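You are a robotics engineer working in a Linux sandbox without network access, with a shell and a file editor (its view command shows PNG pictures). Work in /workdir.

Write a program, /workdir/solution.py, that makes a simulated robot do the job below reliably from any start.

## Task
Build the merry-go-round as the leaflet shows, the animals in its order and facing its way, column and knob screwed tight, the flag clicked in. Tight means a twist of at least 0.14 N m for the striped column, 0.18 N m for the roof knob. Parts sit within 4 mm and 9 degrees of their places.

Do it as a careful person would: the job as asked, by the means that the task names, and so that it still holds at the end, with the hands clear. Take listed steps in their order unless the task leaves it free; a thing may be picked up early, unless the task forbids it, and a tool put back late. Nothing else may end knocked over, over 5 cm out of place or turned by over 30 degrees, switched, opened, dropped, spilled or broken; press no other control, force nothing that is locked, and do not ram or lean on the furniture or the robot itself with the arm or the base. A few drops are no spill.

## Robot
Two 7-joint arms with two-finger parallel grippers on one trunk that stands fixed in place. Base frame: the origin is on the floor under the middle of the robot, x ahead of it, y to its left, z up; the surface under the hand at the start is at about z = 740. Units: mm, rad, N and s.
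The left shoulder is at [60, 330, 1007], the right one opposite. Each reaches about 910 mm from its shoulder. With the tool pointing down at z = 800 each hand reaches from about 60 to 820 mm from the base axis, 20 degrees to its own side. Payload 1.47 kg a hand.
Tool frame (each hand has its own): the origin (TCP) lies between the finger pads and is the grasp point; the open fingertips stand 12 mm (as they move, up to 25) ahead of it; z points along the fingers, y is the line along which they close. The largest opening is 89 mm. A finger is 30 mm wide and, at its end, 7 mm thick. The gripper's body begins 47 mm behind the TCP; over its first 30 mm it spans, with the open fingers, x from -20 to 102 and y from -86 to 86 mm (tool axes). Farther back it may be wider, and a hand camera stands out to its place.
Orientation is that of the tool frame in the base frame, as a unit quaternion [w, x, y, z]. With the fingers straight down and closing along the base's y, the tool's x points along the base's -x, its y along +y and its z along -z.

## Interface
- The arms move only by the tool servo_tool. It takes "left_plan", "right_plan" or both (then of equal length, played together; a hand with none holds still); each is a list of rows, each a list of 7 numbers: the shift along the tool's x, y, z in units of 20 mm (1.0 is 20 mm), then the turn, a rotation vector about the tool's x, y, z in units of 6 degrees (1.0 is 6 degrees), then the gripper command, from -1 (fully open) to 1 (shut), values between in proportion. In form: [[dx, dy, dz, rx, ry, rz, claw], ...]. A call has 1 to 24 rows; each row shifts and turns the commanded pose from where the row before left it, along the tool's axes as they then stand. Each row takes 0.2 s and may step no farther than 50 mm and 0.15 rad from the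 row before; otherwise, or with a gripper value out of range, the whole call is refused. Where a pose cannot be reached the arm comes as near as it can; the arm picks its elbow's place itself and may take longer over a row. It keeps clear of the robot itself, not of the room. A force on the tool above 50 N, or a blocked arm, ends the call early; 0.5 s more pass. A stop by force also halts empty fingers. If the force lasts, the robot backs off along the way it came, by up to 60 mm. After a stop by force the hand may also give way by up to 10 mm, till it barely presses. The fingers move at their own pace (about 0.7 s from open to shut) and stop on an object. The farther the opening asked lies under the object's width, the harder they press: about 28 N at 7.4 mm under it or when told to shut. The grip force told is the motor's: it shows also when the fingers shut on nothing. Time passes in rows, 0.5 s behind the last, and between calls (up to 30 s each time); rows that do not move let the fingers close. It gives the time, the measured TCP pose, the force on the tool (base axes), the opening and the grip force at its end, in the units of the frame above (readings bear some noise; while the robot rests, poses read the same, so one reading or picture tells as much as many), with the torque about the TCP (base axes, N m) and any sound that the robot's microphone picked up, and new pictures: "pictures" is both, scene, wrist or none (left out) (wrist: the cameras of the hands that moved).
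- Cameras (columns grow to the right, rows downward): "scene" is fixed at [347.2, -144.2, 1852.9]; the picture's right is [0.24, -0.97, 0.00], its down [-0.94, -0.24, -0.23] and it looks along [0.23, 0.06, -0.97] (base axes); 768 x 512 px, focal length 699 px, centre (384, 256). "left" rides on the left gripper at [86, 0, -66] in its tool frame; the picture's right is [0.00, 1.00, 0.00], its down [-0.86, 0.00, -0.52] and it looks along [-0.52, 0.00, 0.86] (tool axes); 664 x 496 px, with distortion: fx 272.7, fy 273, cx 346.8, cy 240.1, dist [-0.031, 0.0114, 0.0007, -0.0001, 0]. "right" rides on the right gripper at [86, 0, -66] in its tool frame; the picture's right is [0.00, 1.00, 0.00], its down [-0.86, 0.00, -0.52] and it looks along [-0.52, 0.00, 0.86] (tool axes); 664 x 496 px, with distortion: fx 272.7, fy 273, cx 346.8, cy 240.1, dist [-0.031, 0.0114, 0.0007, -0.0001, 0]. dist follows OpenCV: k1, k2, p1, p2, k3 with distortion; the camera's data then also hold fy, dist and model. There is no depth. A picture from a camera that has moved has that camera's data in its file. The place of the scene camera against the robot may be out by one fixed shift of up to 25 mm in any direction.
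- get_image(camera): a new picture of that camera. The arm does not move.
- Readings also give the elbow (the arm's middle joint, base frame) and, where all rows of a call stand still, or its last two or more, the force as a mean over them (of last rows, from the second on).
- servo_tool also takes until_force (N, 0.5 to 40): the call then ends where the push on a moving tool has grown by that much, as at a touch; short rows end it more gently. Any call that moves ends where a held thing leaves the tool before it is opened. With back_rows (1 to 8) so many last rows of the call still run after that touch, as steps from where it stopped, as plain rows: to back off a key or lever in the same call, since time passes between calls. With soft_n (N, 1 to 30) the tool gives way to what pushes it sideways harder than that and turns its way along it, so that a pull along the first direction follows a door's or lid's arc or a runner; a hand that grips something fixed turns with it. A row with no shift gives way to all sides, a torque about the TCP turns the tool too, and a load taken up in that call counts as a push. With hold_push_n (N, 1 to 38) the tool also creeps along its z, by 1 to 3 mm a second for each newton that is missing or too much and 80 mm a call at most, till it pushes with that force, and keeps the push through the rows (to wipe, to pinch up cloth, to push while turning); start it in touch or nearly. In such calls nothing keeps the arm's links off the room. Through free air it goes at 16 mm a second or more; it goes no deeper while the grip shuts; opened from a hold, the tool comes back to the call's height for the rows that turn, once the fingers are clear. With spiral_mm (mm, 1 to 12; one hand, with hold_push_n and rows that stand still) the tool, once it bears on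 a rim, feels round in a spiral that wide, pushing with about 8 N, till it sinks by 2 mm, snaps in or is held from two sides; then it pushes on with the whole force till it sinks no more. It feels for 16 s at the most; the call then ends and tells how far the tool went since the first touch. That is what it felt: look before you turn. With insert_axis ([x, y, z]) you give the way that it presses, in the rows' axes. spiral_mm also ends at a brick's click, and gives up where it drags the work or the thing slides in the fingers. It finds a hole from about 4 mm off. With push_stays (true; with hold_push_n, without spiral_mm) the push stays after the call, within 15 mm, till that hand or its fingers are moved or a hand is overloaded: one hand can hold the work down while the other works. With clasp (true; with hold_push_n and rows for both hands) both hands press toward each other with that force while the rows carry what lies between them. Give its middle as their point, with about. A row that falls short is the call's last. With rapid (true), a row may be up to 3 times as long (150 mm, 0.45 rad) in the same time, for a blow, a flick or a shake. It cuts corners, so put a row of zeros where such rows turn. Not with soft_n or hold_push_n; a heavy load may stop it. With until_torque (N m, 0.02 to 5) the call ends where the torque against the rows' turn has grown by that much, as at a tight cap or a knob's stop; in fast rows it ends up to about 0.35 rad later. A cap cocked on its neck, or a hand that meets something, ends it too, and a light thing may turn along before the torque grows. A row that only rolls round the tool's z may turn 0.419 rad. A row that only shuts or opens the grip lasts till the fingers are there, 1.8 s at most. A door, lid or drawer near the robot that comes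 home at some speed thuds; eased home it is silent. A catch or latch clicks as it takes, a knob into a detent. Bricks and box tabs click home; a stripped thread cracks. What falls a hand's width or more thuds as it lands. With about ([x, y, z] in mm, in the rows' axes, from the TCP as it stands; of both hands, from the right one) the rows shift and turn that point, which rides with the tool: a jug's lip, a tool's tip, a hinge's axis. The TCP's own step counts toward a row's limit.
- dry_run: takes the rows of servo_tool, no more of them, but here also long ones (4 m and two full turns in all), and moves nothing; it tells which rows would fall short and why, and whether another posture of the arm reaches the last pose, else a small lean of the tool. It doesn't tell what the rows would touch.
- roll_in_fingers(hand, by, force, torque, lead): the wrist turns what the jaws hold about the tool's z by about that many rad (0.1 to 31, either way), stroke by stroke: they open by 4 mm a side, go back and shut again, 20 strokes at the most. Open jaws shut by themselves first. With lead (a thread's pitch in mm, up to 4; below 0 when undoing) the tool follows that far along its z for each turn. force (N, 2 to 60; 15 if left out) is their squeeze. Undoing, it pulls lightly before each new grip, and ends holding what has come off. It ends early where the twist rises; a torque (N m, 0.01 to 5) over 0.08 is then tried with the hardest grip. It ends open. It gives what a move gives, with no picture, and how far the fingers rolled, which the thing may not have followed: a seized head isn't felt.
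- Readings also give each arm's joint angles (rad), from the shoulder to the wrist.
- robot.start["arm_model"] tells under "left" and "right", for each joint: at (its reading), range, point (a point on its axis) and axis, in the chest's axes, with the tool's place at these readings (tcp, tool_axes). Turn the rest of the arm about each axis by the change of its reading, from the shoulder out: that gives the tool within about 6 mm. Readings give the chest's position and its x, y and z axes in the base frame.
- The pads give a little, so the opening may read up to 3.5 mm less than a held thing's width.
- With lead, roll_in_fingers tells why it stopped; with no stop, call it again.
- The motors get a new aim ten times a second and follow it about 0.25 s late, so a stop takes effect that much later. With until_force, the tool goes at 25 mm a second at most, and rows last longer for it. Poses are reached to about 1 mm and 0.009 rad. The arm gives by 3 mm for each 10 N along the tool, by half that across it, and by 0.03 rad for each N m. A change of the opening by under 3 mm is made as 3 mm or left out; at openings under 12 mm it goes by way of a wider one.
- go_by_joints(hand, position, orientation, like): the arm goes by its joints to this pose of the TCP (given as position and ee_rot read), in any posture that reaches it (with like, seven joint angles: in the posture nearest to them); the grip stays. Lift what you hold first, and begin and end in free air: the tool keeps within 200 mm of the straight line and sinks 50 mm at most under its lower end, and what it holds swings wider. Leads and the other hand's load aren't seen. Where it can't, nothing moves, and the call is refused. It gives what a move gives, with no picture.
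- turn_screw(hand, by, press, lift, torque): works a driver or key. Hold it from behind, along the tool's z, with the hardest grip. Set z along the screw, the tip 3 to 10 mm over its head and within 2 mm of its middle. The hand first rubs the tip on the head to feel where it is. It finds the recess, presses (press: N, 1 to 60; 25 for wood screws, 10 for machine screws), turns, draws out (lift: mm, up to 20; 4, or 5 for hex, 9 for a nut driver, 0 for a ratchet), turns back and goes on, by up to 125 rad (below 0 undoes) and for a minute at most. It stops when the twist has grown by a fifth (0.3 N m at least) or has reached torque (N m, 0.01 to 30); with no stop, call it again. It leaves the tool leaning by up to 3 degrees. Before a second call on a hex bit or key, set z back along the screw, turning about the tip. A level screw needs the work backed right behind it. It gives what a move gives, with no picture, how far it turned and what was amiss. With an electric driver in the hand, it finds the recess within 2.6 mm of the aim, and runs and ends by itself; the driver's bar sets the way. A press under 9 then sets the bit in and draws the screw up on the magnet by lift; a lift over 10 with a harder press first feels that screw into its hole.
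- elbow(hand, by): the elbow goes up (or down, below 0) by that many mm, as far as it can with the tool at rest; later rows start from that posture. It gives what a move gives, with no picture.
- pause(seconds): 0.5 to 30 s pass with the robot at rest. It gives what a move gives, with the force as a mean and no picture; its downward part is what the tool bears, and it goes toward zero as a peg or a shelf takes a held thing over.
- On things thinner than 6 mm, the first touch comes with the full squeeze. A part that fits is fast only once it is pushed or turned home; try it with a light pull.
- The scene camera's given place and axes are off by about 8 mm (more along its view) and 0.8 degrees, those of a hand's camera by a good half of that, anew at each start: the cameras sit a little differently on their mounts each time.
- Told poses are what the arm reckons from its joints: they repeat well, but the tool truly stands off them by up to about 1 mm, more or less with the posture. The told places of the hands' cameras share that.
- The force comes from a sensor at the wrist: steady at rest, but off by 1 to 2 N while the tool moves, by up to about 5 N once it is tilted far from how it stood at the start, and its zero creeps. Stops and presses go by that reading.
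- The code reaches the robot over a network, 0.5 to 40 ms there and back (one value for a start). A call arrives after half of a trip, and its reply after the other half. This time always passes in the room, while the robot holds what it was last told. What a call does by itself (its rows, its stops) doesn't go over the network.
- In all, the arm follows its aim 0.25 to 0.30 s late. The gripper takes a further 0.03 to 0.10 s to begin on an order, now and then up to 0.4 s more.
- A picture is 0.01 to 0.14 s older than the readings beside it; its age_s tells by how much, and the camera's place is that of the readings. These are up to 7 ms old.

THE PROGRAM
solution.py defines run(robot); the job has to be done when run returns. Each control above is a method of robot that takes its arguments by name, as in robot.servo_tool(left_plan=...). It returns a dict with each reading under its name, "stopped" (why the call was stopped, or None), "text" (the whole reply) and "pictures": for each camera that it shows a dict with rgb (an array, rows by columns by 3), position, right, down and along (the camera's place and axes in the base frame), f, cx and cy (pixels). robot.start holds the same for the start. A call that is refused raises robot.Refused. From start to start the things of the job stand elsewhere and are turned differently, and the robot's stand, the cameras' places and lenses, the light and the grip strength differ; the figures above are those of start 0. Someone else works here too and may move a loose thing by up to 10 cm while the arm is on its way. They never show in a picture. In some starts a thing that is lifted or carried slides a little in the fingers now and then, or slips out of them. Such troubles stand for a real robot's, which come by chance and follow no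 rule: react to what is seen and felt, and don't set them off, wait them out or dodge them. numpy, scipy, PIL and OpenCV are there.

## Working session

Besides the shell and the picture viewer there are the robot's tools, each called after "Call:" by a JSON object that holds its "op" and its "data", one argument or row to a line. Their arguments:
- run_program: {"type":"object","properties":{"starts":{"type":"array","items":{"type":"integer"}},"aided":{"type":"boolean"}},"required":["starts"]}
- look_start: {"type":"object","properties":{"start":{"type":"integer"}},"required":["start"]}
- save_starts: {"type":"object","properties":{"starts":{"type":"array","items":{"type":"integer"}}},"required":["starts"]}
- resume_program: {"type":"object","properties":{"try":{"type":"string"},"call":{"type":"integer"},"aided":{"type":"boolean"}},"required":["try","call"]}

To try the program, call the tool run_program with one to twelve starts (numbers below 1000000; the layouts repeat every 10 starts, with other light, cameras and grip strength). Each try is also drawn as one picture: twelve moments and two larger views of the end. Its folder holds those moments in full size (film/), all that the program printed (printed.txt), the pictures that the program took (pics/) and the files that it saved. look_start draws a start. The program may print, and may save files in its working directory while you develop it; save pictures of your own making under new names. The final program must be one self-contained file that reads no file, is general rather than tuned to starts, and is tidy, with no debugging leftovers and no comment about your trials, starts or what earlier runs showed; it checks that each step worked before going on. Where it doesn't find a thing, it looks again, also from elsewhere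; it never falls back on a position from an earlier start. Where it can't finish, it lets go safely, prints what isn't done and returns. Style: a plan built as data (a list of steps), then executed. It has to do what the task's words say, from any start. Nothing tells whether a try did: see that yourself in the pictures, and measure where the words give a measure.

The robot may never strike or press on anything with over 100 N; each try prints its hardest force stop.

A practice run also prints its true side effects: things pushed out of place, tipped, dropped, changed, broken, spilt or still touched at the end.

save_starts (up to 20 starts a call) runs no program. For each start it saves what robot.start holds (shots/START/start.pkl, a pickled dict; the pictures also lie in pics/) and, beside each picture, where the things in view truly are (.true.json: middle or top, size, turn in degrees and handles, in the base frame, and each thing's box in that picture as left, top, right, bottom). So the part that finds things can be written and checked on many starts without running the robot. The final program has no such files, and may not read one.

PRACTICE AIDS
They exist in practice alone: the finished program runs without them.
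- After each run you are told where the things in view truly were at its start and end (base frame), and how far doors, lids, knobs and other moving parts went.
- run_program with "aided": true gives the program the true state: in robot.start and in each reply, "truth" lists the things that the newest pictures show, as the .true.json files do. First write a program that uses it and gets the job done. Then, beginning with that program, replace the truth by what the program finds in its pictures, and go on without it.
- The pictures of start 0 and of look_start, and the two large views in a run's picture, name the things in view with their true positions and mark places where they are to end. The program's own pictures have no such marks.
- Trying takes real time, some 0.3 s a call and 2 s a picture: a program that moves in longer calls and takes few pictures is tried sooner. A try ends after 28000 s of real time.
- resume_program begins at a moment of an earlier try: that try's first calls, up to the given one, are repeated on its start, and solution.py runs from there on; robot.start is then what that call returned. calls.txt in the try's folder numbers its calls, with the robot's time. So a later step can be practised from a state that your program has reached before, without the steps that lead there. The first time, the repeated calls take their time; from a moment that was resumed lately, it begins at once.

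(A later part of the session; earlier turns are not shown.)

Call:
{"op": "run_program", "data": {
  "starts": [120,121,122,123,124,125,126,127,128,129],
  "aided": true
}}

```text
start 120: the program ran to its end; ended at 2018 s after 964 calls; force stops 0; side effects: none; picture: runs/045_start120/film.png
truly, at the start (base frame, mm): merry-go-round base middle [553.0, -40.0, 783.0], turned -96.0 degrees; bearing ring middle [435.0, -475.0, 744.0], turned 82.0 degrees; round platform middle [399.0, 209.0, 756.0], turned -96.0 degrees; square pole middle [723.0, 213.0, 805.0], turned -89.0 degrees; wooden pony middle [611.0, 254.0, 773.0], turned -140.0 degrees; square pole middle [723.0, 158.0, 805.0], turned -89.0 degrees; wooden elephant middle [816.0, 430.0, 770.0], turned -61.0 degrees; square pole middle [724.0, 103.0, 805.0], turned -89.0 degrees; wooden rabbit middle [768.0, 279.0, 774.0], turned 164.0 degrees; square pole middle [724.0, 48.0, 805.0], turned -89.0 degrees; wooden lion middle [438.0, 352.0, 768.0], turned -11.0 degrees; striped roof middle [441.0, -286.0, 763.0], turned 84.0 degrees; crown ring middle [626.0, -467.0, 744.0], turned 79.0 degrees; striped column middle [681.0, -269.0, 756.0], turned 53.0 degrees; roof knob middle [753.0, -132.0, 753.0], turned -80.0 degrees; peg flag middle [625.0, 109.0, 745.0], turned -18.0 degrees
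truly, at the end (base frame, mm): merry-go-round base middle [553.0, -40.0, 783.0], turned -98.0 degrees; round platform middle [553.0, -39.0, 796.0], turned 146.0 degrees; square pole middle [516.0, -94.0, 840.0], turned -124.0 degrees; wooden pony middle [498.0, -2.0, 842.0], turned -125.0 degrees; wooden elephant middle [520.0, -96.0, 839.0], turned -34.0 degrees; wooden rabbit middle [608.0, -77.0, 843.0], turned 55.0 degrees; striped roof middle [554.0, -40.0, 928.0], turned 100.0 degrees; crown ring middle [553.0, -40.0, 955.0], turned 127.0 degrees; striped column middle [553.0, -40.0, 891.0], turned 120.0 degrees; roof knob middle [553.0, -40.0, 972.0], turned 55.0 degrees; peg flag middle [564.0, -48.0, 1004.0], turned -37.0 degrees
Dropped: the pole slipped out of the fingers
Dropped: the elephant slipped out of the fingers
Dropped: the lion slipped out of the fingers
the merry-go-round is built

start 121: the program ran to its end; ended at 1889 s after 913 calls; force stops 0; side effects: none; picture: runs/045_start121/film.png
truly, at the start (base frame, mm): merry-go-round base middle [612.0, -51.0, 783.0], turned -90.0 degrees; bearing ring middle [731.0, -269.0, 744.0], turned -15.0 degrees; round platform middle [522.0, 197.0, 756.0], turned -34.0 degrees; square pole middle [762.0, 308.0, 805.0], turned -92.0 degrees; wooden pony middle [584.0, 383.0, 773.0], turned -177.0 degrees; square pole middle [760.0, 253.0, 805.0], turned -92.0 degrees; wooden elephant middle [461.0, 434.0, 770.0], turned -97.0 degrees; square pole middle [758.0, 198.0, 805.0], turned -92.0 degrees; wooden rabbit middle [689.0, 448.0, 774.0], turned 65.0 degrees; square pole middle [756.0, 143.0, 805.0], turned -92.0 degrees; wooden lion middle [471.0, 517.0, 768.0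], turned 12.0 degrees; striped roof middle [575.0, -270.0, 763.0], turned -90.0 degrees; crown ring middle [493.0, -465.0, 744.0], turned -113.0 degrees; striped column middle [829.0, -334.0, 756.0], turned -112.0 degrees; roof knob middle [345.0, -158.0, 753.0], turned -177.0 degrees; peg flag middle [446.0, -97.0, 745.0], turned -78.0 degrees
truly, at the end (base frame, mm): merry-go-round base middle [612.0, -47.0, 783.0], turned -94.0 degrees; round platform middle [612.0, -47.0, 796.0], turned -148.0 degrees; square pole middle [556.0, -83.0, 840.0], turned -148.0 degrees; wooden pony middle [647.0, -103.0, 842.0], turned 32.0 degrees; square pole middle [647.0, -103.0, 840.0], turned 122.0 degrees; wooden elephant middle [666.0, -8.0, 839.0], turned 123.0 degrees; wooden rabbit middle [577.0, 9.0, 843.0], turned -148.0 degrees; wooden lion middle [557.0, -84.0, 837.0], turned -58.0 degrees; striped roof middle [612.0, -48.0, 928.0], turned -32.0 degrees; crown ring middle [612.0, -48.0, 955.0], turned -65.0 degrees; striped column middle [612.0, -47.0, 891.0], turned -83.0 degrees; roof knob middle [612.0, -47.0, 971.0], turned 175.0 degrees; peg flag middle [624.0, -42.0, 1004.0], turned 23.0 degrees
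Dropped: the rabbit slipped out of the fingers
Dropped: the lion slipped out of the fingers
Dropped: the lion slipped out of the fingers
Dropped: the flag slipped out of the fingers
the merry-go-round is built

start 122: the program ran to its end; ended at 1991 s after 985 calls; force stops 0; side effects: none; picture: runs/045_start122/film.png
truly, at the start (base frame, mm): merry-go-round base middle [590.0, -30.0, 783.0], turned -90.0 degrees; bearing ring middle [397.0, -479.0, 744.0], turned -77.0 degrees; round platform middle [441.0, 199.0, 756.0], turned 76.0 degrees; square pole middle [737.0, 344.0, 805.0], turned -86.0 degrees; wooden pony middle [339.0, 419.0, 773.0], turned 170.0 degrees; square pole middle [741.0, 290.0, 805.0], turned -86.0 degrees; wooden elephant middle [455.0, 372.0, 770.0], turned -151.0 degrees; square pole middle [745.0, 235.0, 805.0], turned -86.0 degrees; wooden rabbit middle [624.0, 416.0, 774.0], turned -179.0 degrees; square pole middle [748.0, 180.0, 805.0], turned -86.0 degrees; wooden lion middle [642.0, 118.0, 768.0], turned -161.0 degrees; striped roof middle [455.0, -274.0, 763.0], turned -113.0 degrees; crown ring middle [496.0, -504.0, 744.0], turned -100.0 degrees; striped column middle [720.0, -510.0, 756.0], turned 16.0 degrees; roof knob middle [758.0, -280.0, 753.0], turned 30.0 degrees; peg flag middle [610.0, -253.0, 745.0], turned -82.0 degrees
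truly, at the end (base frame, mm): merry-go-round base middle [590.0, -30.0, 783.0], turned -92.0 degrees; round platform middle [590.0, -30.0, 796.0], turned 175.0 degrees; square pole middle [524.0, -24.0, 840.0], turned -5.0 degrees; wooden pony middle [524.0, -24.0, 842.0], turned -95.0 degrees; square pole middle [656.0, -36.0, 840.0], turned 175.0 degrees; wooden elephant middle [588.0, -96.0, 839.0], turned -5.0 degrees; square pole middle [584.0, -96.0, 840.0], turned -5.0 degrees; wooden rabbit middle [655.0, -36.0, 843.0], turned 85.0 degrees; square pole middle [595.0, 36.0, 840.0], turned -95.0 degrees; wooden lion middle [594.0, 36.0, 837.0], turned 175.0 degrees; striped roof middle [590.0, -30.0, 928.0], turned -94.0 degrees; crown ring middle [590.0, -30.0, 955.0], turned -23.0 degrees; striped column middle [590.0, -30.0, 891.0], turned -57.0 degrees; roof knob middle [590.0, -30.0, 972.0], turned 60.0 degrees; peg flag middle [600.0, -22.0, 1004.0], turned 37.0 degrees
Dropped: the column slipped out of the fingers
Dropped: the elephant slipped out of the fingers
Dropped: the rabbit slipped out of the fingers
the merry-go-round is built

start 123: the program ran to its end; ended at 1422 s after 676 calls; force stops 0; side effects: none; picture: runs/045_start123/film.png
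truly, at the start (base frame, mm): merry-go-round base middle [588.0, -67.0, 783.0], turned -87.0 degrees; bearing ring middle [631.0, -487.0, 744.0], turned 123.0 degrees; round platform middle [558.0, 169.0, 756.0], turned 88.0 degrees; square pole middle [735.0, 260.0, 805.0], turned -90.0 degrees; wooden pony middle [368.0, 246.0, 773.0], turned -116.0 degrees; square pole middle [735.0, 205.0, 805.0], turned -90.0 degrees; wooden elephant middle [333.0, 335.0, 770.0], turned -3.0 degrees; square pole middle [735.0, 150.0, 805.0], turned -90.0 degrees; wooden rabbit middle [797.0, 339.0, 774.0], turned -94.0 degrees; square pole middle [735.0, 95.0, 805.0], turned -90.0 degrees; wooden lion middle [603.0, 361.0, 768.0], turned -39.0 degrees; striped roof middle [596.0, -323.0, 763.0], turned -87.0 degrees; crown ring middle [589.0, -580.0, 744.0], turned 97.0 degrees; striped column middle [442.0, -221.0, 756.0], turned -83.0 degrees; roof knob middle [759.0, -222.0, 753.0], turned 41.0 degrees; peg flag middle [433.0, -76.0, 745.0], turned -55.0 degrees
truly, at the end (base frame, mm): merry-go-round base middle [587.0, -66.0, 783.0], turned -90.0 degrees; round platform middle [588.0, -67.0, 796.0], turned 28.0 degrees; square pole middle [646.0, -35.0, 840.0], turned -152.0 degrees; wooden pony middle [646.0, -35.0, 842.0], turned 121.0 degrees; square pole middle [556.0, -9.0, 840.0], turned 27.0 degrees; wooden elephant middle [553.0, -10.0, 839.0], turned -155.0 degrees; square pole middle [619.0, -125.0, 840.0], turned -152.0 degrees; wooden rabbit middle [529.0, -98.0, 843.0], turned -62.0 degrees; square pole middle [530.0, -98.0, 840.0], turned -152.0 degrees; wooden lion middle [577.0, -35.0, 824.0], turned 5.0 degrees; striped roof middle [596.0, -323.0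, 763.0], turned -87.0 degrees; crown ring middle [589.0, -580.0, 744.0], turned 97.0 degrees; striped column middle [587.0, -66.0, 891.0], turned 129.0 degrees; roof knob middle [759.0, -222.0, 753.0], turned 41.0 degrees; peg flag middle [433.0, -76.0, 745.0], turned -55.0 degrees
Dropped: the pony slipped out of the fingers
Dropped: the lion slipped out of the fingers
Trouble: the lion cannot be picked up
Trouble: the lion cannot be picked up
Trouble: the lion cannot be picked up
Trouble: the lion cannot be picked up
Trouble: the lion cannot be picked up
Trouble: the lion cannot be picked up
not done: lion, roof, crown ring, knob, flag

start 124: the program ran to its end; ended at 2050 s after 1047 calls; force stops 0; side effects: none; picture: runs/045_start124/film.png
truly, at the start (base frame, mm): merry-go-round base middle [554.0, -33.0, 783.0], turned -85.0 degrees; bearing ring middle [523.0, -451.0, 744.0], turned 54.0 degrees; round platform middle [579.0, 196.0, 756.0], turned 2.0 degrees; square pole middle [741.0, 353.0, 805.0], turned -95.0 degrees; wooden pony middle [474.0, 394.0, 773.0], turned -57.0 degrees; square pole middle [736.0, 299.0, 805.0], turned -95.0 degrees; wooden elephant middle [403.0, 268.0, 770.0], turned 116.0 degrees; square pole middle [732.0, 244.0, 805.0], turned -95.0 degrees; wooden rabbit middle [380.0, 416.0, 774.0], turned -67.0 degrees; square pole middle [727.0, 189.0, 805.0], turned -95.0 degrees; wooden lion middle [623.0, 472.0, 768.0], turned -136.0 degrees; striped roof middle [516.0, -269.0, 763.0], turned -85.0 degrees; crown ring middle [644.0, -510.0, 744.0], turned -20.0 degrees; striped column middle [695.0, -129.0, 756.0], turned -89.0 degrees; roof knob middle [712.0, -341.0, 753.0], turned -92.0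 degrees; peg flag middle [742.0, -212.0, 745.0], turned 108.0 degrees
truly, at the end (base frame, mm): merry-go-round base middle [555.0, -33.0, 783.0], turned -87.0 degrees; round platform middle [555.0, -33.0, 796.0], turned -115.0 degrees; square pole middle [583.0, 27.0, 840.0], turned 65.0 degrees; wooden pony middle [496.0, -6.0, 842.0], turned -115.0 degrees; square pole middle [528.0, -93.0, 840.0], turned 155.0 degrees; wooden elephant middle [532.0, -95.0, 839.0], turned -25.0 degrees; wooden rabbit middle [615.0, -61.0, 843.0], turned 65.0 degrees; square pole middle [495.0, -6.0, 840.0], turned -25.0 degrees; wooden lion middle [582.0, 27.0, 837.0], turned 155.0 degrees; striped roof middle [555.0, -34.0, 928.0], turned -68.0 degrees; crown ring middle [555.0, -34.0, 955.0], turned -178.0 degrees; striped column middle [555.0, -33.0, 891.0], turned 117.0 degrees; roof knob middle [555.0, -33.0, 972.0], turned -62.0 degrees; peg flag middle [543.0, -38.0, 1004.0], turned -157.0 degrees
Dropped: the bearing ring slipped out of the fingers
Dropped: the pole slipped out of the fingers
Dropped: the elephant slipped out of the fingers
Dropped: the crown ring slipped out of the fingers
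Dropped: the crown ring slipped out of the fingers
the merry-go-round is built

start 125: the program ran to its end; ended at 1801 s after 857 calls; force stops 0; side effects: none; picture: runs/045_start125/film.png
truly, at the start (base frame, mm): merry-go-round base middle [590.0, -30.0, 783.0], turned -90.0 degrees; bearing ring middle [354.0, -335.0, 744.0], turned -97.0 degrees; round platform middle [570.0, 187.0, 756.0], turned -3.0 degrees; square pole middle [752.0, 300.0, 805.0], turned -92.0 degrees; wooden pony middle [378.0, 306.0, 773.0], turned -96.0 degrees; square pole middle [750.0, 245.0, 805.0], turned -92.0 degrees; wooden elephant middle [572.0, 476.0, 770.0], turned 58.0 degrees; square pole middle [749.0, 190.0, 805.0], turned -92.0 degrees; wooden rabbit middle [580.0, 374.0, 774.0], turned 179.0 degrees; square pole middle [747.0, 135.0, 805.0], turned -92.0 degrees; wooden lion middle [717.0, 413.0, 768.0], turned 101.0 degrees; striped roof middle [599.0, -286.0, 763.0], turned -100.0 degrees; crown ring middle [429.0, -85.0, 744.0], turned 70.0 degrees; striped column middle [411.0, -396.0, 756.0], turned 120.0 degrees; roof knob middle [728.0, -430.0, 753.0], turned 78.0 degrees; peg flag middle [771.0, -238.0, 745.0], turned 157.0 degrees
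truly, at the end (base frame, mm): merry-go-round base middle [590.0, -30.0, 783.0], turned -91.0 degrees; round platform middle [590.0, -30.0, 796.0], turned -22.0 degrees; wooden pony middle [529.0, -5.0, 842.0], turned -113.0 degrees; square pole middle [615.0, 32.0, 840.0], turned -112.0 degrees; wooden elephant middle [568.0, -92.0, 839.0], turned -22.0 degrees; wooden rabbit middle [650.0, -55.0, 843.0], turned 66.0 degrees; square pole middle [565.0, -91.0, 840.0], turned -22.0 degrees; wooden lion middle [614.0, 32.0, 837.0], turned 158.0 degrees; striped roof middle [589.0, -30.0, 928.0], turned -82.0 degrees; crown ring middle [590.0, -30.0, 955.0], turned 123.0 degrees; striped column middle [590.0, -30.0, 891.0], turned -163.0 degrees; roof knob middle [590.0, -30.0, 971.0], turned -19.0 degrees; peg flag middle [602.0, -25.0, 1004.0], turned 19.0 degrees
Dropped: the rabbit slipped out of the fingers
Dropped: the knob slipped out of the fingers
the merry-go-round is built

start 126: the program ran to its end; ended at 1745 s after 851 calls; force stops 0; side effects: none; picture: runs/045_start126/film.png
truly, at the start (base frame, mm): merry-go-round base middle [517.0, -13.0, 783.0], turned 0.0 degrees; bearing ring middle [800.0, -312.0, 744.0], turned -166.0 degrees; round platform middle [419.0, 234.0, 756.0], turned 68.0 degrees; square pole middle [736.0, 231.0, 805.0], turned -87.0 degrees; wooden pony middle [480.0, 455.0, 773.0], turned 100.0 degrees; square pole middle [740.0, 176.0, 805.0], turned -87.0 degrees; wooden elephant middle [560.0, 418.0, 770.0], turned -122.0 degrees; square pole middle [743.0, 121.0, 805.0], turned -87.0 degrees; wooden rabbit middle [665.0, 144.0, 774.0], turned 108.0 degrees; square pole middle [746.0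, 66.0, 805.0], turned -87.0 degrees; wooden lion middle [716.0, 326.0, 768.0], turned -29.0 degrees; striped roof middle [550.0, -263.0, 763.0], turned -110.0 degrees; crown ring middle [380.0, -336.0, 744.0], turned 64.0 degrees; striped column middle [827.0, -462.0, 756.0], turned 10.0 degrees; roof knob middle [713.0, -238.0, 753.0], turned 169.0 degrees; peg flag middle [744.0, -133.0, 745.0], turned -40.0 degrees
truly, at the end (base frame, mm): merry-go-round base middle [517.0, -13.0, 783.0], turned -2.0 degrees; round platform middle [517.0, -13.0, 796.0], turned 52.0 degrees; square pole middle [569.0, -54.0, 840.0], turned -128.0 degrees; wooden pony middle [569.0, -54.0, 842.0], turned 52.0 degrees; square pole middle [558.0, 39.0, 840.0], turned -128.0 degrees; wooden elephant middle [555.0, 42.0, 839.0], turned 142.0 degrees; square pole middle [477.0, -65.0, 840.0], turned 52.0 degrees; wooden rabbit middle [466.0, 29.0, 843.0], turned -128.0 degrees; square pole middle [466.0, 28.0, 840.0], turned -128.0 degrees; wooden lion middle [478.0, -65.0, 837.0], turned -39.0 degrees; striped roof middle [517.0, -13.0, 928.0], turned -91.0 degrees; crown ring middle [518.0, -13.0, 955.0], turned 49.0 degrees; striped column middle [517.0, -13.0, 891.0], turned 128.0 degrees; roof knob middle [517.0, -13.0, 972.0], turned -162.0 degrees; peg flag middle [529.0, -8.0, 1004.0], turned 24.0 degrees
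Dropped: the pole slipped out of the fingers
Dropped: the elephant slipped out of the fingers
Dropped: the flag slipped out of the fingers
the merry-go-round is built

start 127: the program ran to its end; ended at 2217 s after 1068 calls; force stops 0; side effects: none; picture: runs/045_start127/film.png
truly, at the start (base frame, mm): merry-go-round base middle [623.0, -166.0, 783.0], turned -98.0 degrees; bearing ring middle [714.0, -581.0, 744.0], turned 17.0 degrees; round platform middle [482.0, 76.0, 756.0], turned 171.0 degrees; square pole middle [746.0, 219.0, 805.0], turned -98.0 degrees; wooden pony middle [824.0, 214.0, 773.0], turned 69.0 degrees; square pole middle [738.0, 164.0, 805.0], turned -98.0 degrees; wooden elephant middle [637.0, 323.0, 770.0], turned -20.0 degrees; square pole middle [731.0, 110.0, 805.0], turned -98.0 degrees; wooden rabbit middle [486.0, 386.0, 774.0], turned -135.0 degrees; square pole middle [723.0, 55.0, 805.0], turned -98.0 degrees; wooden lion middle [405.0, 242.0, 768.0], turned -119.0 degrees; striped roof middle [424.0, -479.0, 763.0], turned 169.0 degrees; crown ring middle [830.0, -412.0, 744.0], turned -84.0 degrees; striped column middle [638.0, -449.0, 756.0], turned -94.0 degrees; roof knob middle [401.0, -231.0, 753.0], turned 14.0 degrees; peg flag middle [673.0, 160.0, 745.0], turned 123.0 degrees
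truly, at the end (base frame, mm): merry-go-round base middle [623.0, -166.0, 783.0], turned -100.0 degrees; round platform middle [623.0, -166.0, 796.0], turned -78.0 degrees; square pole middle [559.0, -180.0, 840.0], turned 12.0 degrees; wooden elephant middle [559.0, -184.0, 839.0], turned -78.0 degrees; wooden rabbit middle [637.0, -231.0, 843.0], turned 12.0 degrees; striped roof middle [624.0, -167.0, 928.0], turned -133.0 degrees; crown ring middle [623.0, -166.0, 955.0], turned -71.0 degrees; roof knob middle [623.0, -166.0, 971.0], turned -4.0 degrees; peg flag middle [633.0, -157.0, 1004.0], turned 42.0 degrees
Dropped: the column slipped out of the fingers
Dropped: the rabbit slipped out of the fingers
Dropped: the lion slipped out of the fingers
Dropped: the lion slipped out of the fingers
Dropped: the roof slipped out of the fingers
the merry-go-round is built

start 128: the program ran to its end; ended at 1942 s after 949 calls; force stops 0; side effects: none; picture: runs/045_start128/film.png
truly, at the start (base frame, mm): merry-go-round base middle [580.0, -52.0, 783.0], turned 93.0 degrees; bearing ring middle [755.0, -482.0, 744.0], turned 51.0 degrees; round platform middle [599.0, 216.0, 756.0], turned -83.0 degrees; square pole middle [753.0, 359.0, 805.0], turned -92.0 degrees; wooden pony middle [517.0, 407.0, 773.0], turned 148.0 degrees; square pole middle [751.0, 304.0, 805.0], turned -92.0 degrees; wooden elephant middle [359.0, 178.0, 770.0], turned 129.0 degrees; square pole middle [749.0, 249.0, 805.0], turned -92.0 degrees; wooden rabbit middle [603.0, 418.0, 774.0], turned -123.0 degrees; square pole middle [747.0, 194.0, 805.0], turned -92.0 degrees; wooden lion middle [774.0, 472.0, 768.0], turned 111.0 degrees; striped roof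 middle [555.0, -289.0, 763.0], turned -91.0 degrees; crown ring middle [573.0, -452.0, 744.0], turned 40.0 degrees; striped column middle [394.0, -428.0, 756.0], turned 4.0 degrees; roof knob middle [747.0, -205.0, 753.0], turned -67.0 degrees; peg flag middle [728.0, -66.0, 745.0], turned 162.0 degrees
truly, at the end (base frame, mm): merry-go-round base middle [580.0, -52.0, 783.0], turned 90.0 degrees; round platform middle [580.0, -52.0, 796.0], turned -152.0 degrees; square pole middle [611.0, -110.0, 840.0], turned -62.0 degrees; wooden pony middle [611.0, -110.0, 842.0], turned 28.0 degrees; square pole middle [522.0, -83.0, 840.0], turned -152.0 degrees; wooden elephant middle [636.0, -17.0, 839.0], turned 118.0 degrees; wooden rabbit middle [549.0, 7.0, 843.0], turned -151.0 degrees; square pole middle [548.0, 6.0, 840.0], turned -151.0 degrees; wooden lion middle [522.0, -84.0, 837.0], turned -62.0 degrees; striped roof middle [580.0, -52.0, 928.0], turned -74.0 degrees; crown ring middle [580.0, -51.0, 955.0], turned 82.0 degrees; striped column middle [580.0, -52.0, 891.0], turned -65.0 degrees; roof knob middle [580.0, -52.0, 972.0], turned -92.0 degrees; peg flag middle [592.0, -47.0, 1004.0], turned 25.0 degrees
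Dropped: the pole slipped out of the fingers
Dropped: the elephant slipped out of the fingers
Dropped: the lion slipped out of the fingers
the merry-go-round is built

start 129: the program ran to its end; ended at 1902 s after 962 calls; force stops 0; side effects: none; picture: runs/045_start129/film.png
truly, at the start (base frame, mm): merry-go-round base middle [530.0, 76.0, 783.0], turned -71.0 degrees; bearing ring middle [748.0, -104.0, 744.0], turned 43.0 degrees; round platform middle [448.0, 370.0, 756.0], turned -98.0 degrees; square pole middle [765.0, 415.0, 805.0], turned -91.0 degrees; wooden pony middle [816.0, 547.0, 773.0], turned -159.0 degrees; square pole middle [764.0, 360.0, 805.0], turned -91.0 degrees; wooden elephant middle [667.0, 456.0, 770.0], turned 7.0 degrees; square pole middle [763.0, 305.0, 805.0], turned -91.0 degrees; wooden rabbit middle [514.0, 581.0, 774.0], turned 19.0 degrees; square pole middle [762.0, 250.0, 805.0], turned -91.0 degrees; wooden lion middle [398.0, 548.0, 768.0], turned 61.0 degrees; striped roof middle [539.0, -305.0, 763.0], turned -78.0 degrees; crown ring middle [742.0, -423.0, 744.0], turned -91.0 degrees; striped column middle [730.0, 70.0, 756.0], turned -110.0 degrees; roof knob middle [531.0, -114.0, 753.0], turned -163.0 degrees; peg flag middle [650.0, 321.0, 745.0], turned 158.0 degrees
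truly, at the end (base frame, mm): merry-go-round base middle [530.0, 77.0, 783.0], turned -74.0 degrees; round platform middle [530.0, 77.0, 796.0], turned -149.0 degrees; square pole middle [564.0, 20.0, 840.0], turned 121.0 degrees; wooden pony middle [586.0, 111.0, 842.0], turned 121.0 degrees; square pole middle [586.0, 111.0, 840.0], turned -149.0 degrees; wooden elephant middle [492.0, 131.0, 839.0], turned -149.0 degrees; square pole middle [473.0, 43.0, 840.0], turned -59.0 degrees; wooden rabbit middle [473.0, 43.0, 843.0], turned -59.0 degrees; square pole middle [496.0, 133.0, 840.0], turned -149.0 degrees; wooden lion middle [565.0, 21.0, 837.0], turned 31.0 degrees; striped roof middle [530.0, 77.0, 928.0], turned -58.0 degrees; crown ring middle [529.0, 77.0, 955.0], turned -58.0 degrees; striped column middle [530.0, 77.0, 891.0], turned -120.0 degrees; roof knob middle [530.0, 77.0, 972.0], turned -166.0 degrees; peg flag middle [519.0, 84.0, 1004.0], turned 145.0 degrees
Dropped: the pole slipped out of the fingers
Dropped: the elephant slipped out of the fingers
Dropped: the rabbit slipped out of the fingers
the merry-go-round is built
```

```bash
cd /workdir; grep -E '!!|Error|practice|left the tool|travel failed' runs/045_*/log.txt | grep -v 'slipped out' | sed 's/runs.045_start//; s/.log.txt//; s/F \[[^]]*\]//; s/stopped in//; s/(.* hand): the held thing//' | cut -c1-150; grep -n 'discover\|== step 10' runs/045_start123/log.txt | tail -5 | cut -c1-200
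```

```text
120: 222  ?? practice drop pole [692.9 176.6 900.8]
120: 438  ?? practice drop elephant [600.4 140.4 876.6]
120: 633  ?? practice drop lion [531.6 144.  837.9]
121: 397  ?? practice drop rabbit [614.6 234.2 869.7]
121: 553  servo l [462.8 451.4 851.2]  gap 0.0  row 9  left the tool
121: 598     servo l [421.5 112.6 828.4]  gap 0.0  row 8  left the tool
121: 843  ?? practice drop flag [515.5 -88.  968.2]
122: 168  ?? practice drop column [ 624.4 -319.   841.7]
122: 419  ?? practice drop elephant [485.   23.2 910.5]
122: 624  ?? practice drop rabbit [653.1 251.8 853.8]
122: 908    !! Moved the flag has been moved
123: 338  ?? practice drop pony [461.4  86.5 863.2]
123: 625  ?? practice drop lion [ 560.   -21.9 1002.1]
124:  98  ?? practice drop bearing ring [ 524.8 -407.1  808.9]
124: 310  ?? practice drop pole [706.5 304.4 888.9]
124: 519  ?? practice drop elephant [432.2 151.5 896.2]
124: 781  servo r [ 598.2 -318.6  898. ]  gap 0.0 heard: thud |  row 14  left the tool
124: 868  servo r [ 413.2 -179.1  942.9]  gap 0.0 heard: thud |  row 13  left the tool
125: 168  !! Moved the column has been moved
125: 408  ?? practice drop rabbit [689.8 282.8 867.7]
125: 552  ?? practice drop lion [612.3  31.5 979.3]
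125: 641  ?? practice drop knob [ 600.4 -114.9  972. ]
126: 236  ?? practice drop pole [507.9  46.5 880.4]
126: 429  ?? practice drop elephant [544.3 188.1 871.9]
126: 743  ?? practice drop flag [ 580.3  -20.5 1065. ]
127: 155  ?? practice drop column [ 601.  -350.9  828.2]
127: 188  !! Moved there is no room beside the column
127: 195  !! Moved there is no room beside the column
127: 522  ?? practice drop rabbit [523.3 -42.4 926. ]
127: 678  servo l [552.   71.7 838.7]  gap 0.0  row 19  left the tool
127: 726     ?? practice drop lion [454.9  55.2 814.8]
127: 875  servo r [ 438.4 -470.  1013.5]  gap 0.0 heard: thud |  row 13  left the tool
128: 239  ?? practice drop pole [684.9 213.  892.5]
128: 456  ?? practice drop elephant [ 540.3  -19.9 1039.9]
128: 662  ?? practice drop lion [672.1 282.2 871. ]
129: 217  ?? practice drop pole [490.3 214.7 881. ]
129: 464  ?? practice drop elephant [586.1 303.4 818. ]
129: 611  ?? practice drop rabbit [558.3 439.  878.6]
335: 588 == step 10 lion t=1188.1 cpu=200 pics=110
358: 644  discover [3] -> None ([('lion', [([577.0, -35.0, 824.0], 176)])], [])
359: 644  discover [0] -> None ([('lion', [([577.0, -35.0, 824.0], 176)])], [])
361: 660  discover [5] -> None ([], [('lion off [-0.9  1.3 -0.6] yaw 0 tilt 176/175.2', array([576., -34., 823.]))])
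363: 671  discover [3] -> None ([('lion', [([577.0, -35.0, 824.0], 176)])], [])
```

```bash
cd /workdir && cat dev/b.sh && ls dev runs | head -100 && wc -l dev/*.py
```

```text
#!/bin/bash
# b.sh            final build;  b.sh dev [STOP] [runs/NNN_startS/stateK.pkl]   build with the trace
cd /workdir; cat dev/[0-9][0-9]_*.py > solution.py
if [ "$1" = dev ]; then
  cat dev/trace.py >> solution.py; echo "STOP = ${2:-99}" >> solution.py; echo "DROP = dict($DROP)" >> solution.py
  python3 -c "
import sys,pickle
b=open(sys.argv[1],'rb').read() if sys.argv[1] else None
print('RESUME =',repr(b))
if b: print('resume at call',pickle.loads(b)['n'],file=sys.stderr)" "$3" >> solution.py
fi
python3 -c "import ast;ast.parse(open('/workdir/solution.py').read())"; wc -l solution.py
dev:
10_geometry.py
20_mesh.py
25_shapes.py
30_gripper.py
40_arm.py
45_parts.py
50_views.py
55_fit.py
60_find.py
65_space.py
70_table.py
75_choose.py
80_builder.py
90_plan.py
animals.txt
b.sh
dbg.py
lib0.py
lib1.py
trace.py
x.sh
y.sh

runs:
002_start1
003_start0
004_start0
005_start1
005_start10
005_start2
005_start3
005_start4
005_start5
005_start6
005_start7
005_start8
005_start9
006_start5
007_start5
008_start2
009_start2
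010_start2
011_start2
012_start2
013_start2
014_start2
015_start2
016_start2
017_start2
018_start2
019_start2
020_start2
021_start2
022_start2
023_start2
024_start2
025_start2
026_start20
026_start21
026_start22
026_start23
026_start24
026_start25
026_start26
026_start27
026_start28
026_start29
027_start3
028_start3
029_start3
029_start4
029_start7
029_start9
030_start3
030_start4
030_start7
030_start9
031_start0
031_start1
031_start2
031_start5
031_start6
031_start8
032_start2
033_start1
034_start30
034_start31
034_start32
034_start33
034_start34
034_start35
034_start36
034_start37
034_start38
034_start39
034_start40
034_start47
035_start50
035_start52
    98 dev/10_geometry.py
    72 dev/20_mesh.py
    80 dev/25_shapes.py
    39 dev/30_gripper.py
   201 dev/40_arm.py
   229 dev/45_parts.py
   217 dev/50_views.py
   105 dev/55_fit.py
   209 dev/60_find.py
   117 dev/65_space.py
   211 dev/70_table.py
    90 dev/75_choose.py
   773 dev/80_builder.py
    60 dev/90_plan.py
    10 dev/dbg.py
    84 dev/lib0.py
    53 dev/lib1.py
   135 dev/trace.py
  2783 total
```

```bash
cd /workdir && dev/b.sh && grep -nE 'open\(|pickle|truth|trace|DROP|RESUME' solution.py | head; df -h /workdir | tail -1; free -m | head -2
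```

```text
2501 solution.py
788:    def open(self):
/dev/vda        252G   20G   62G  24% /
               total        used        free      shared  buff/cache   available
Mem:            3984         413        2894          13         949        3571
```

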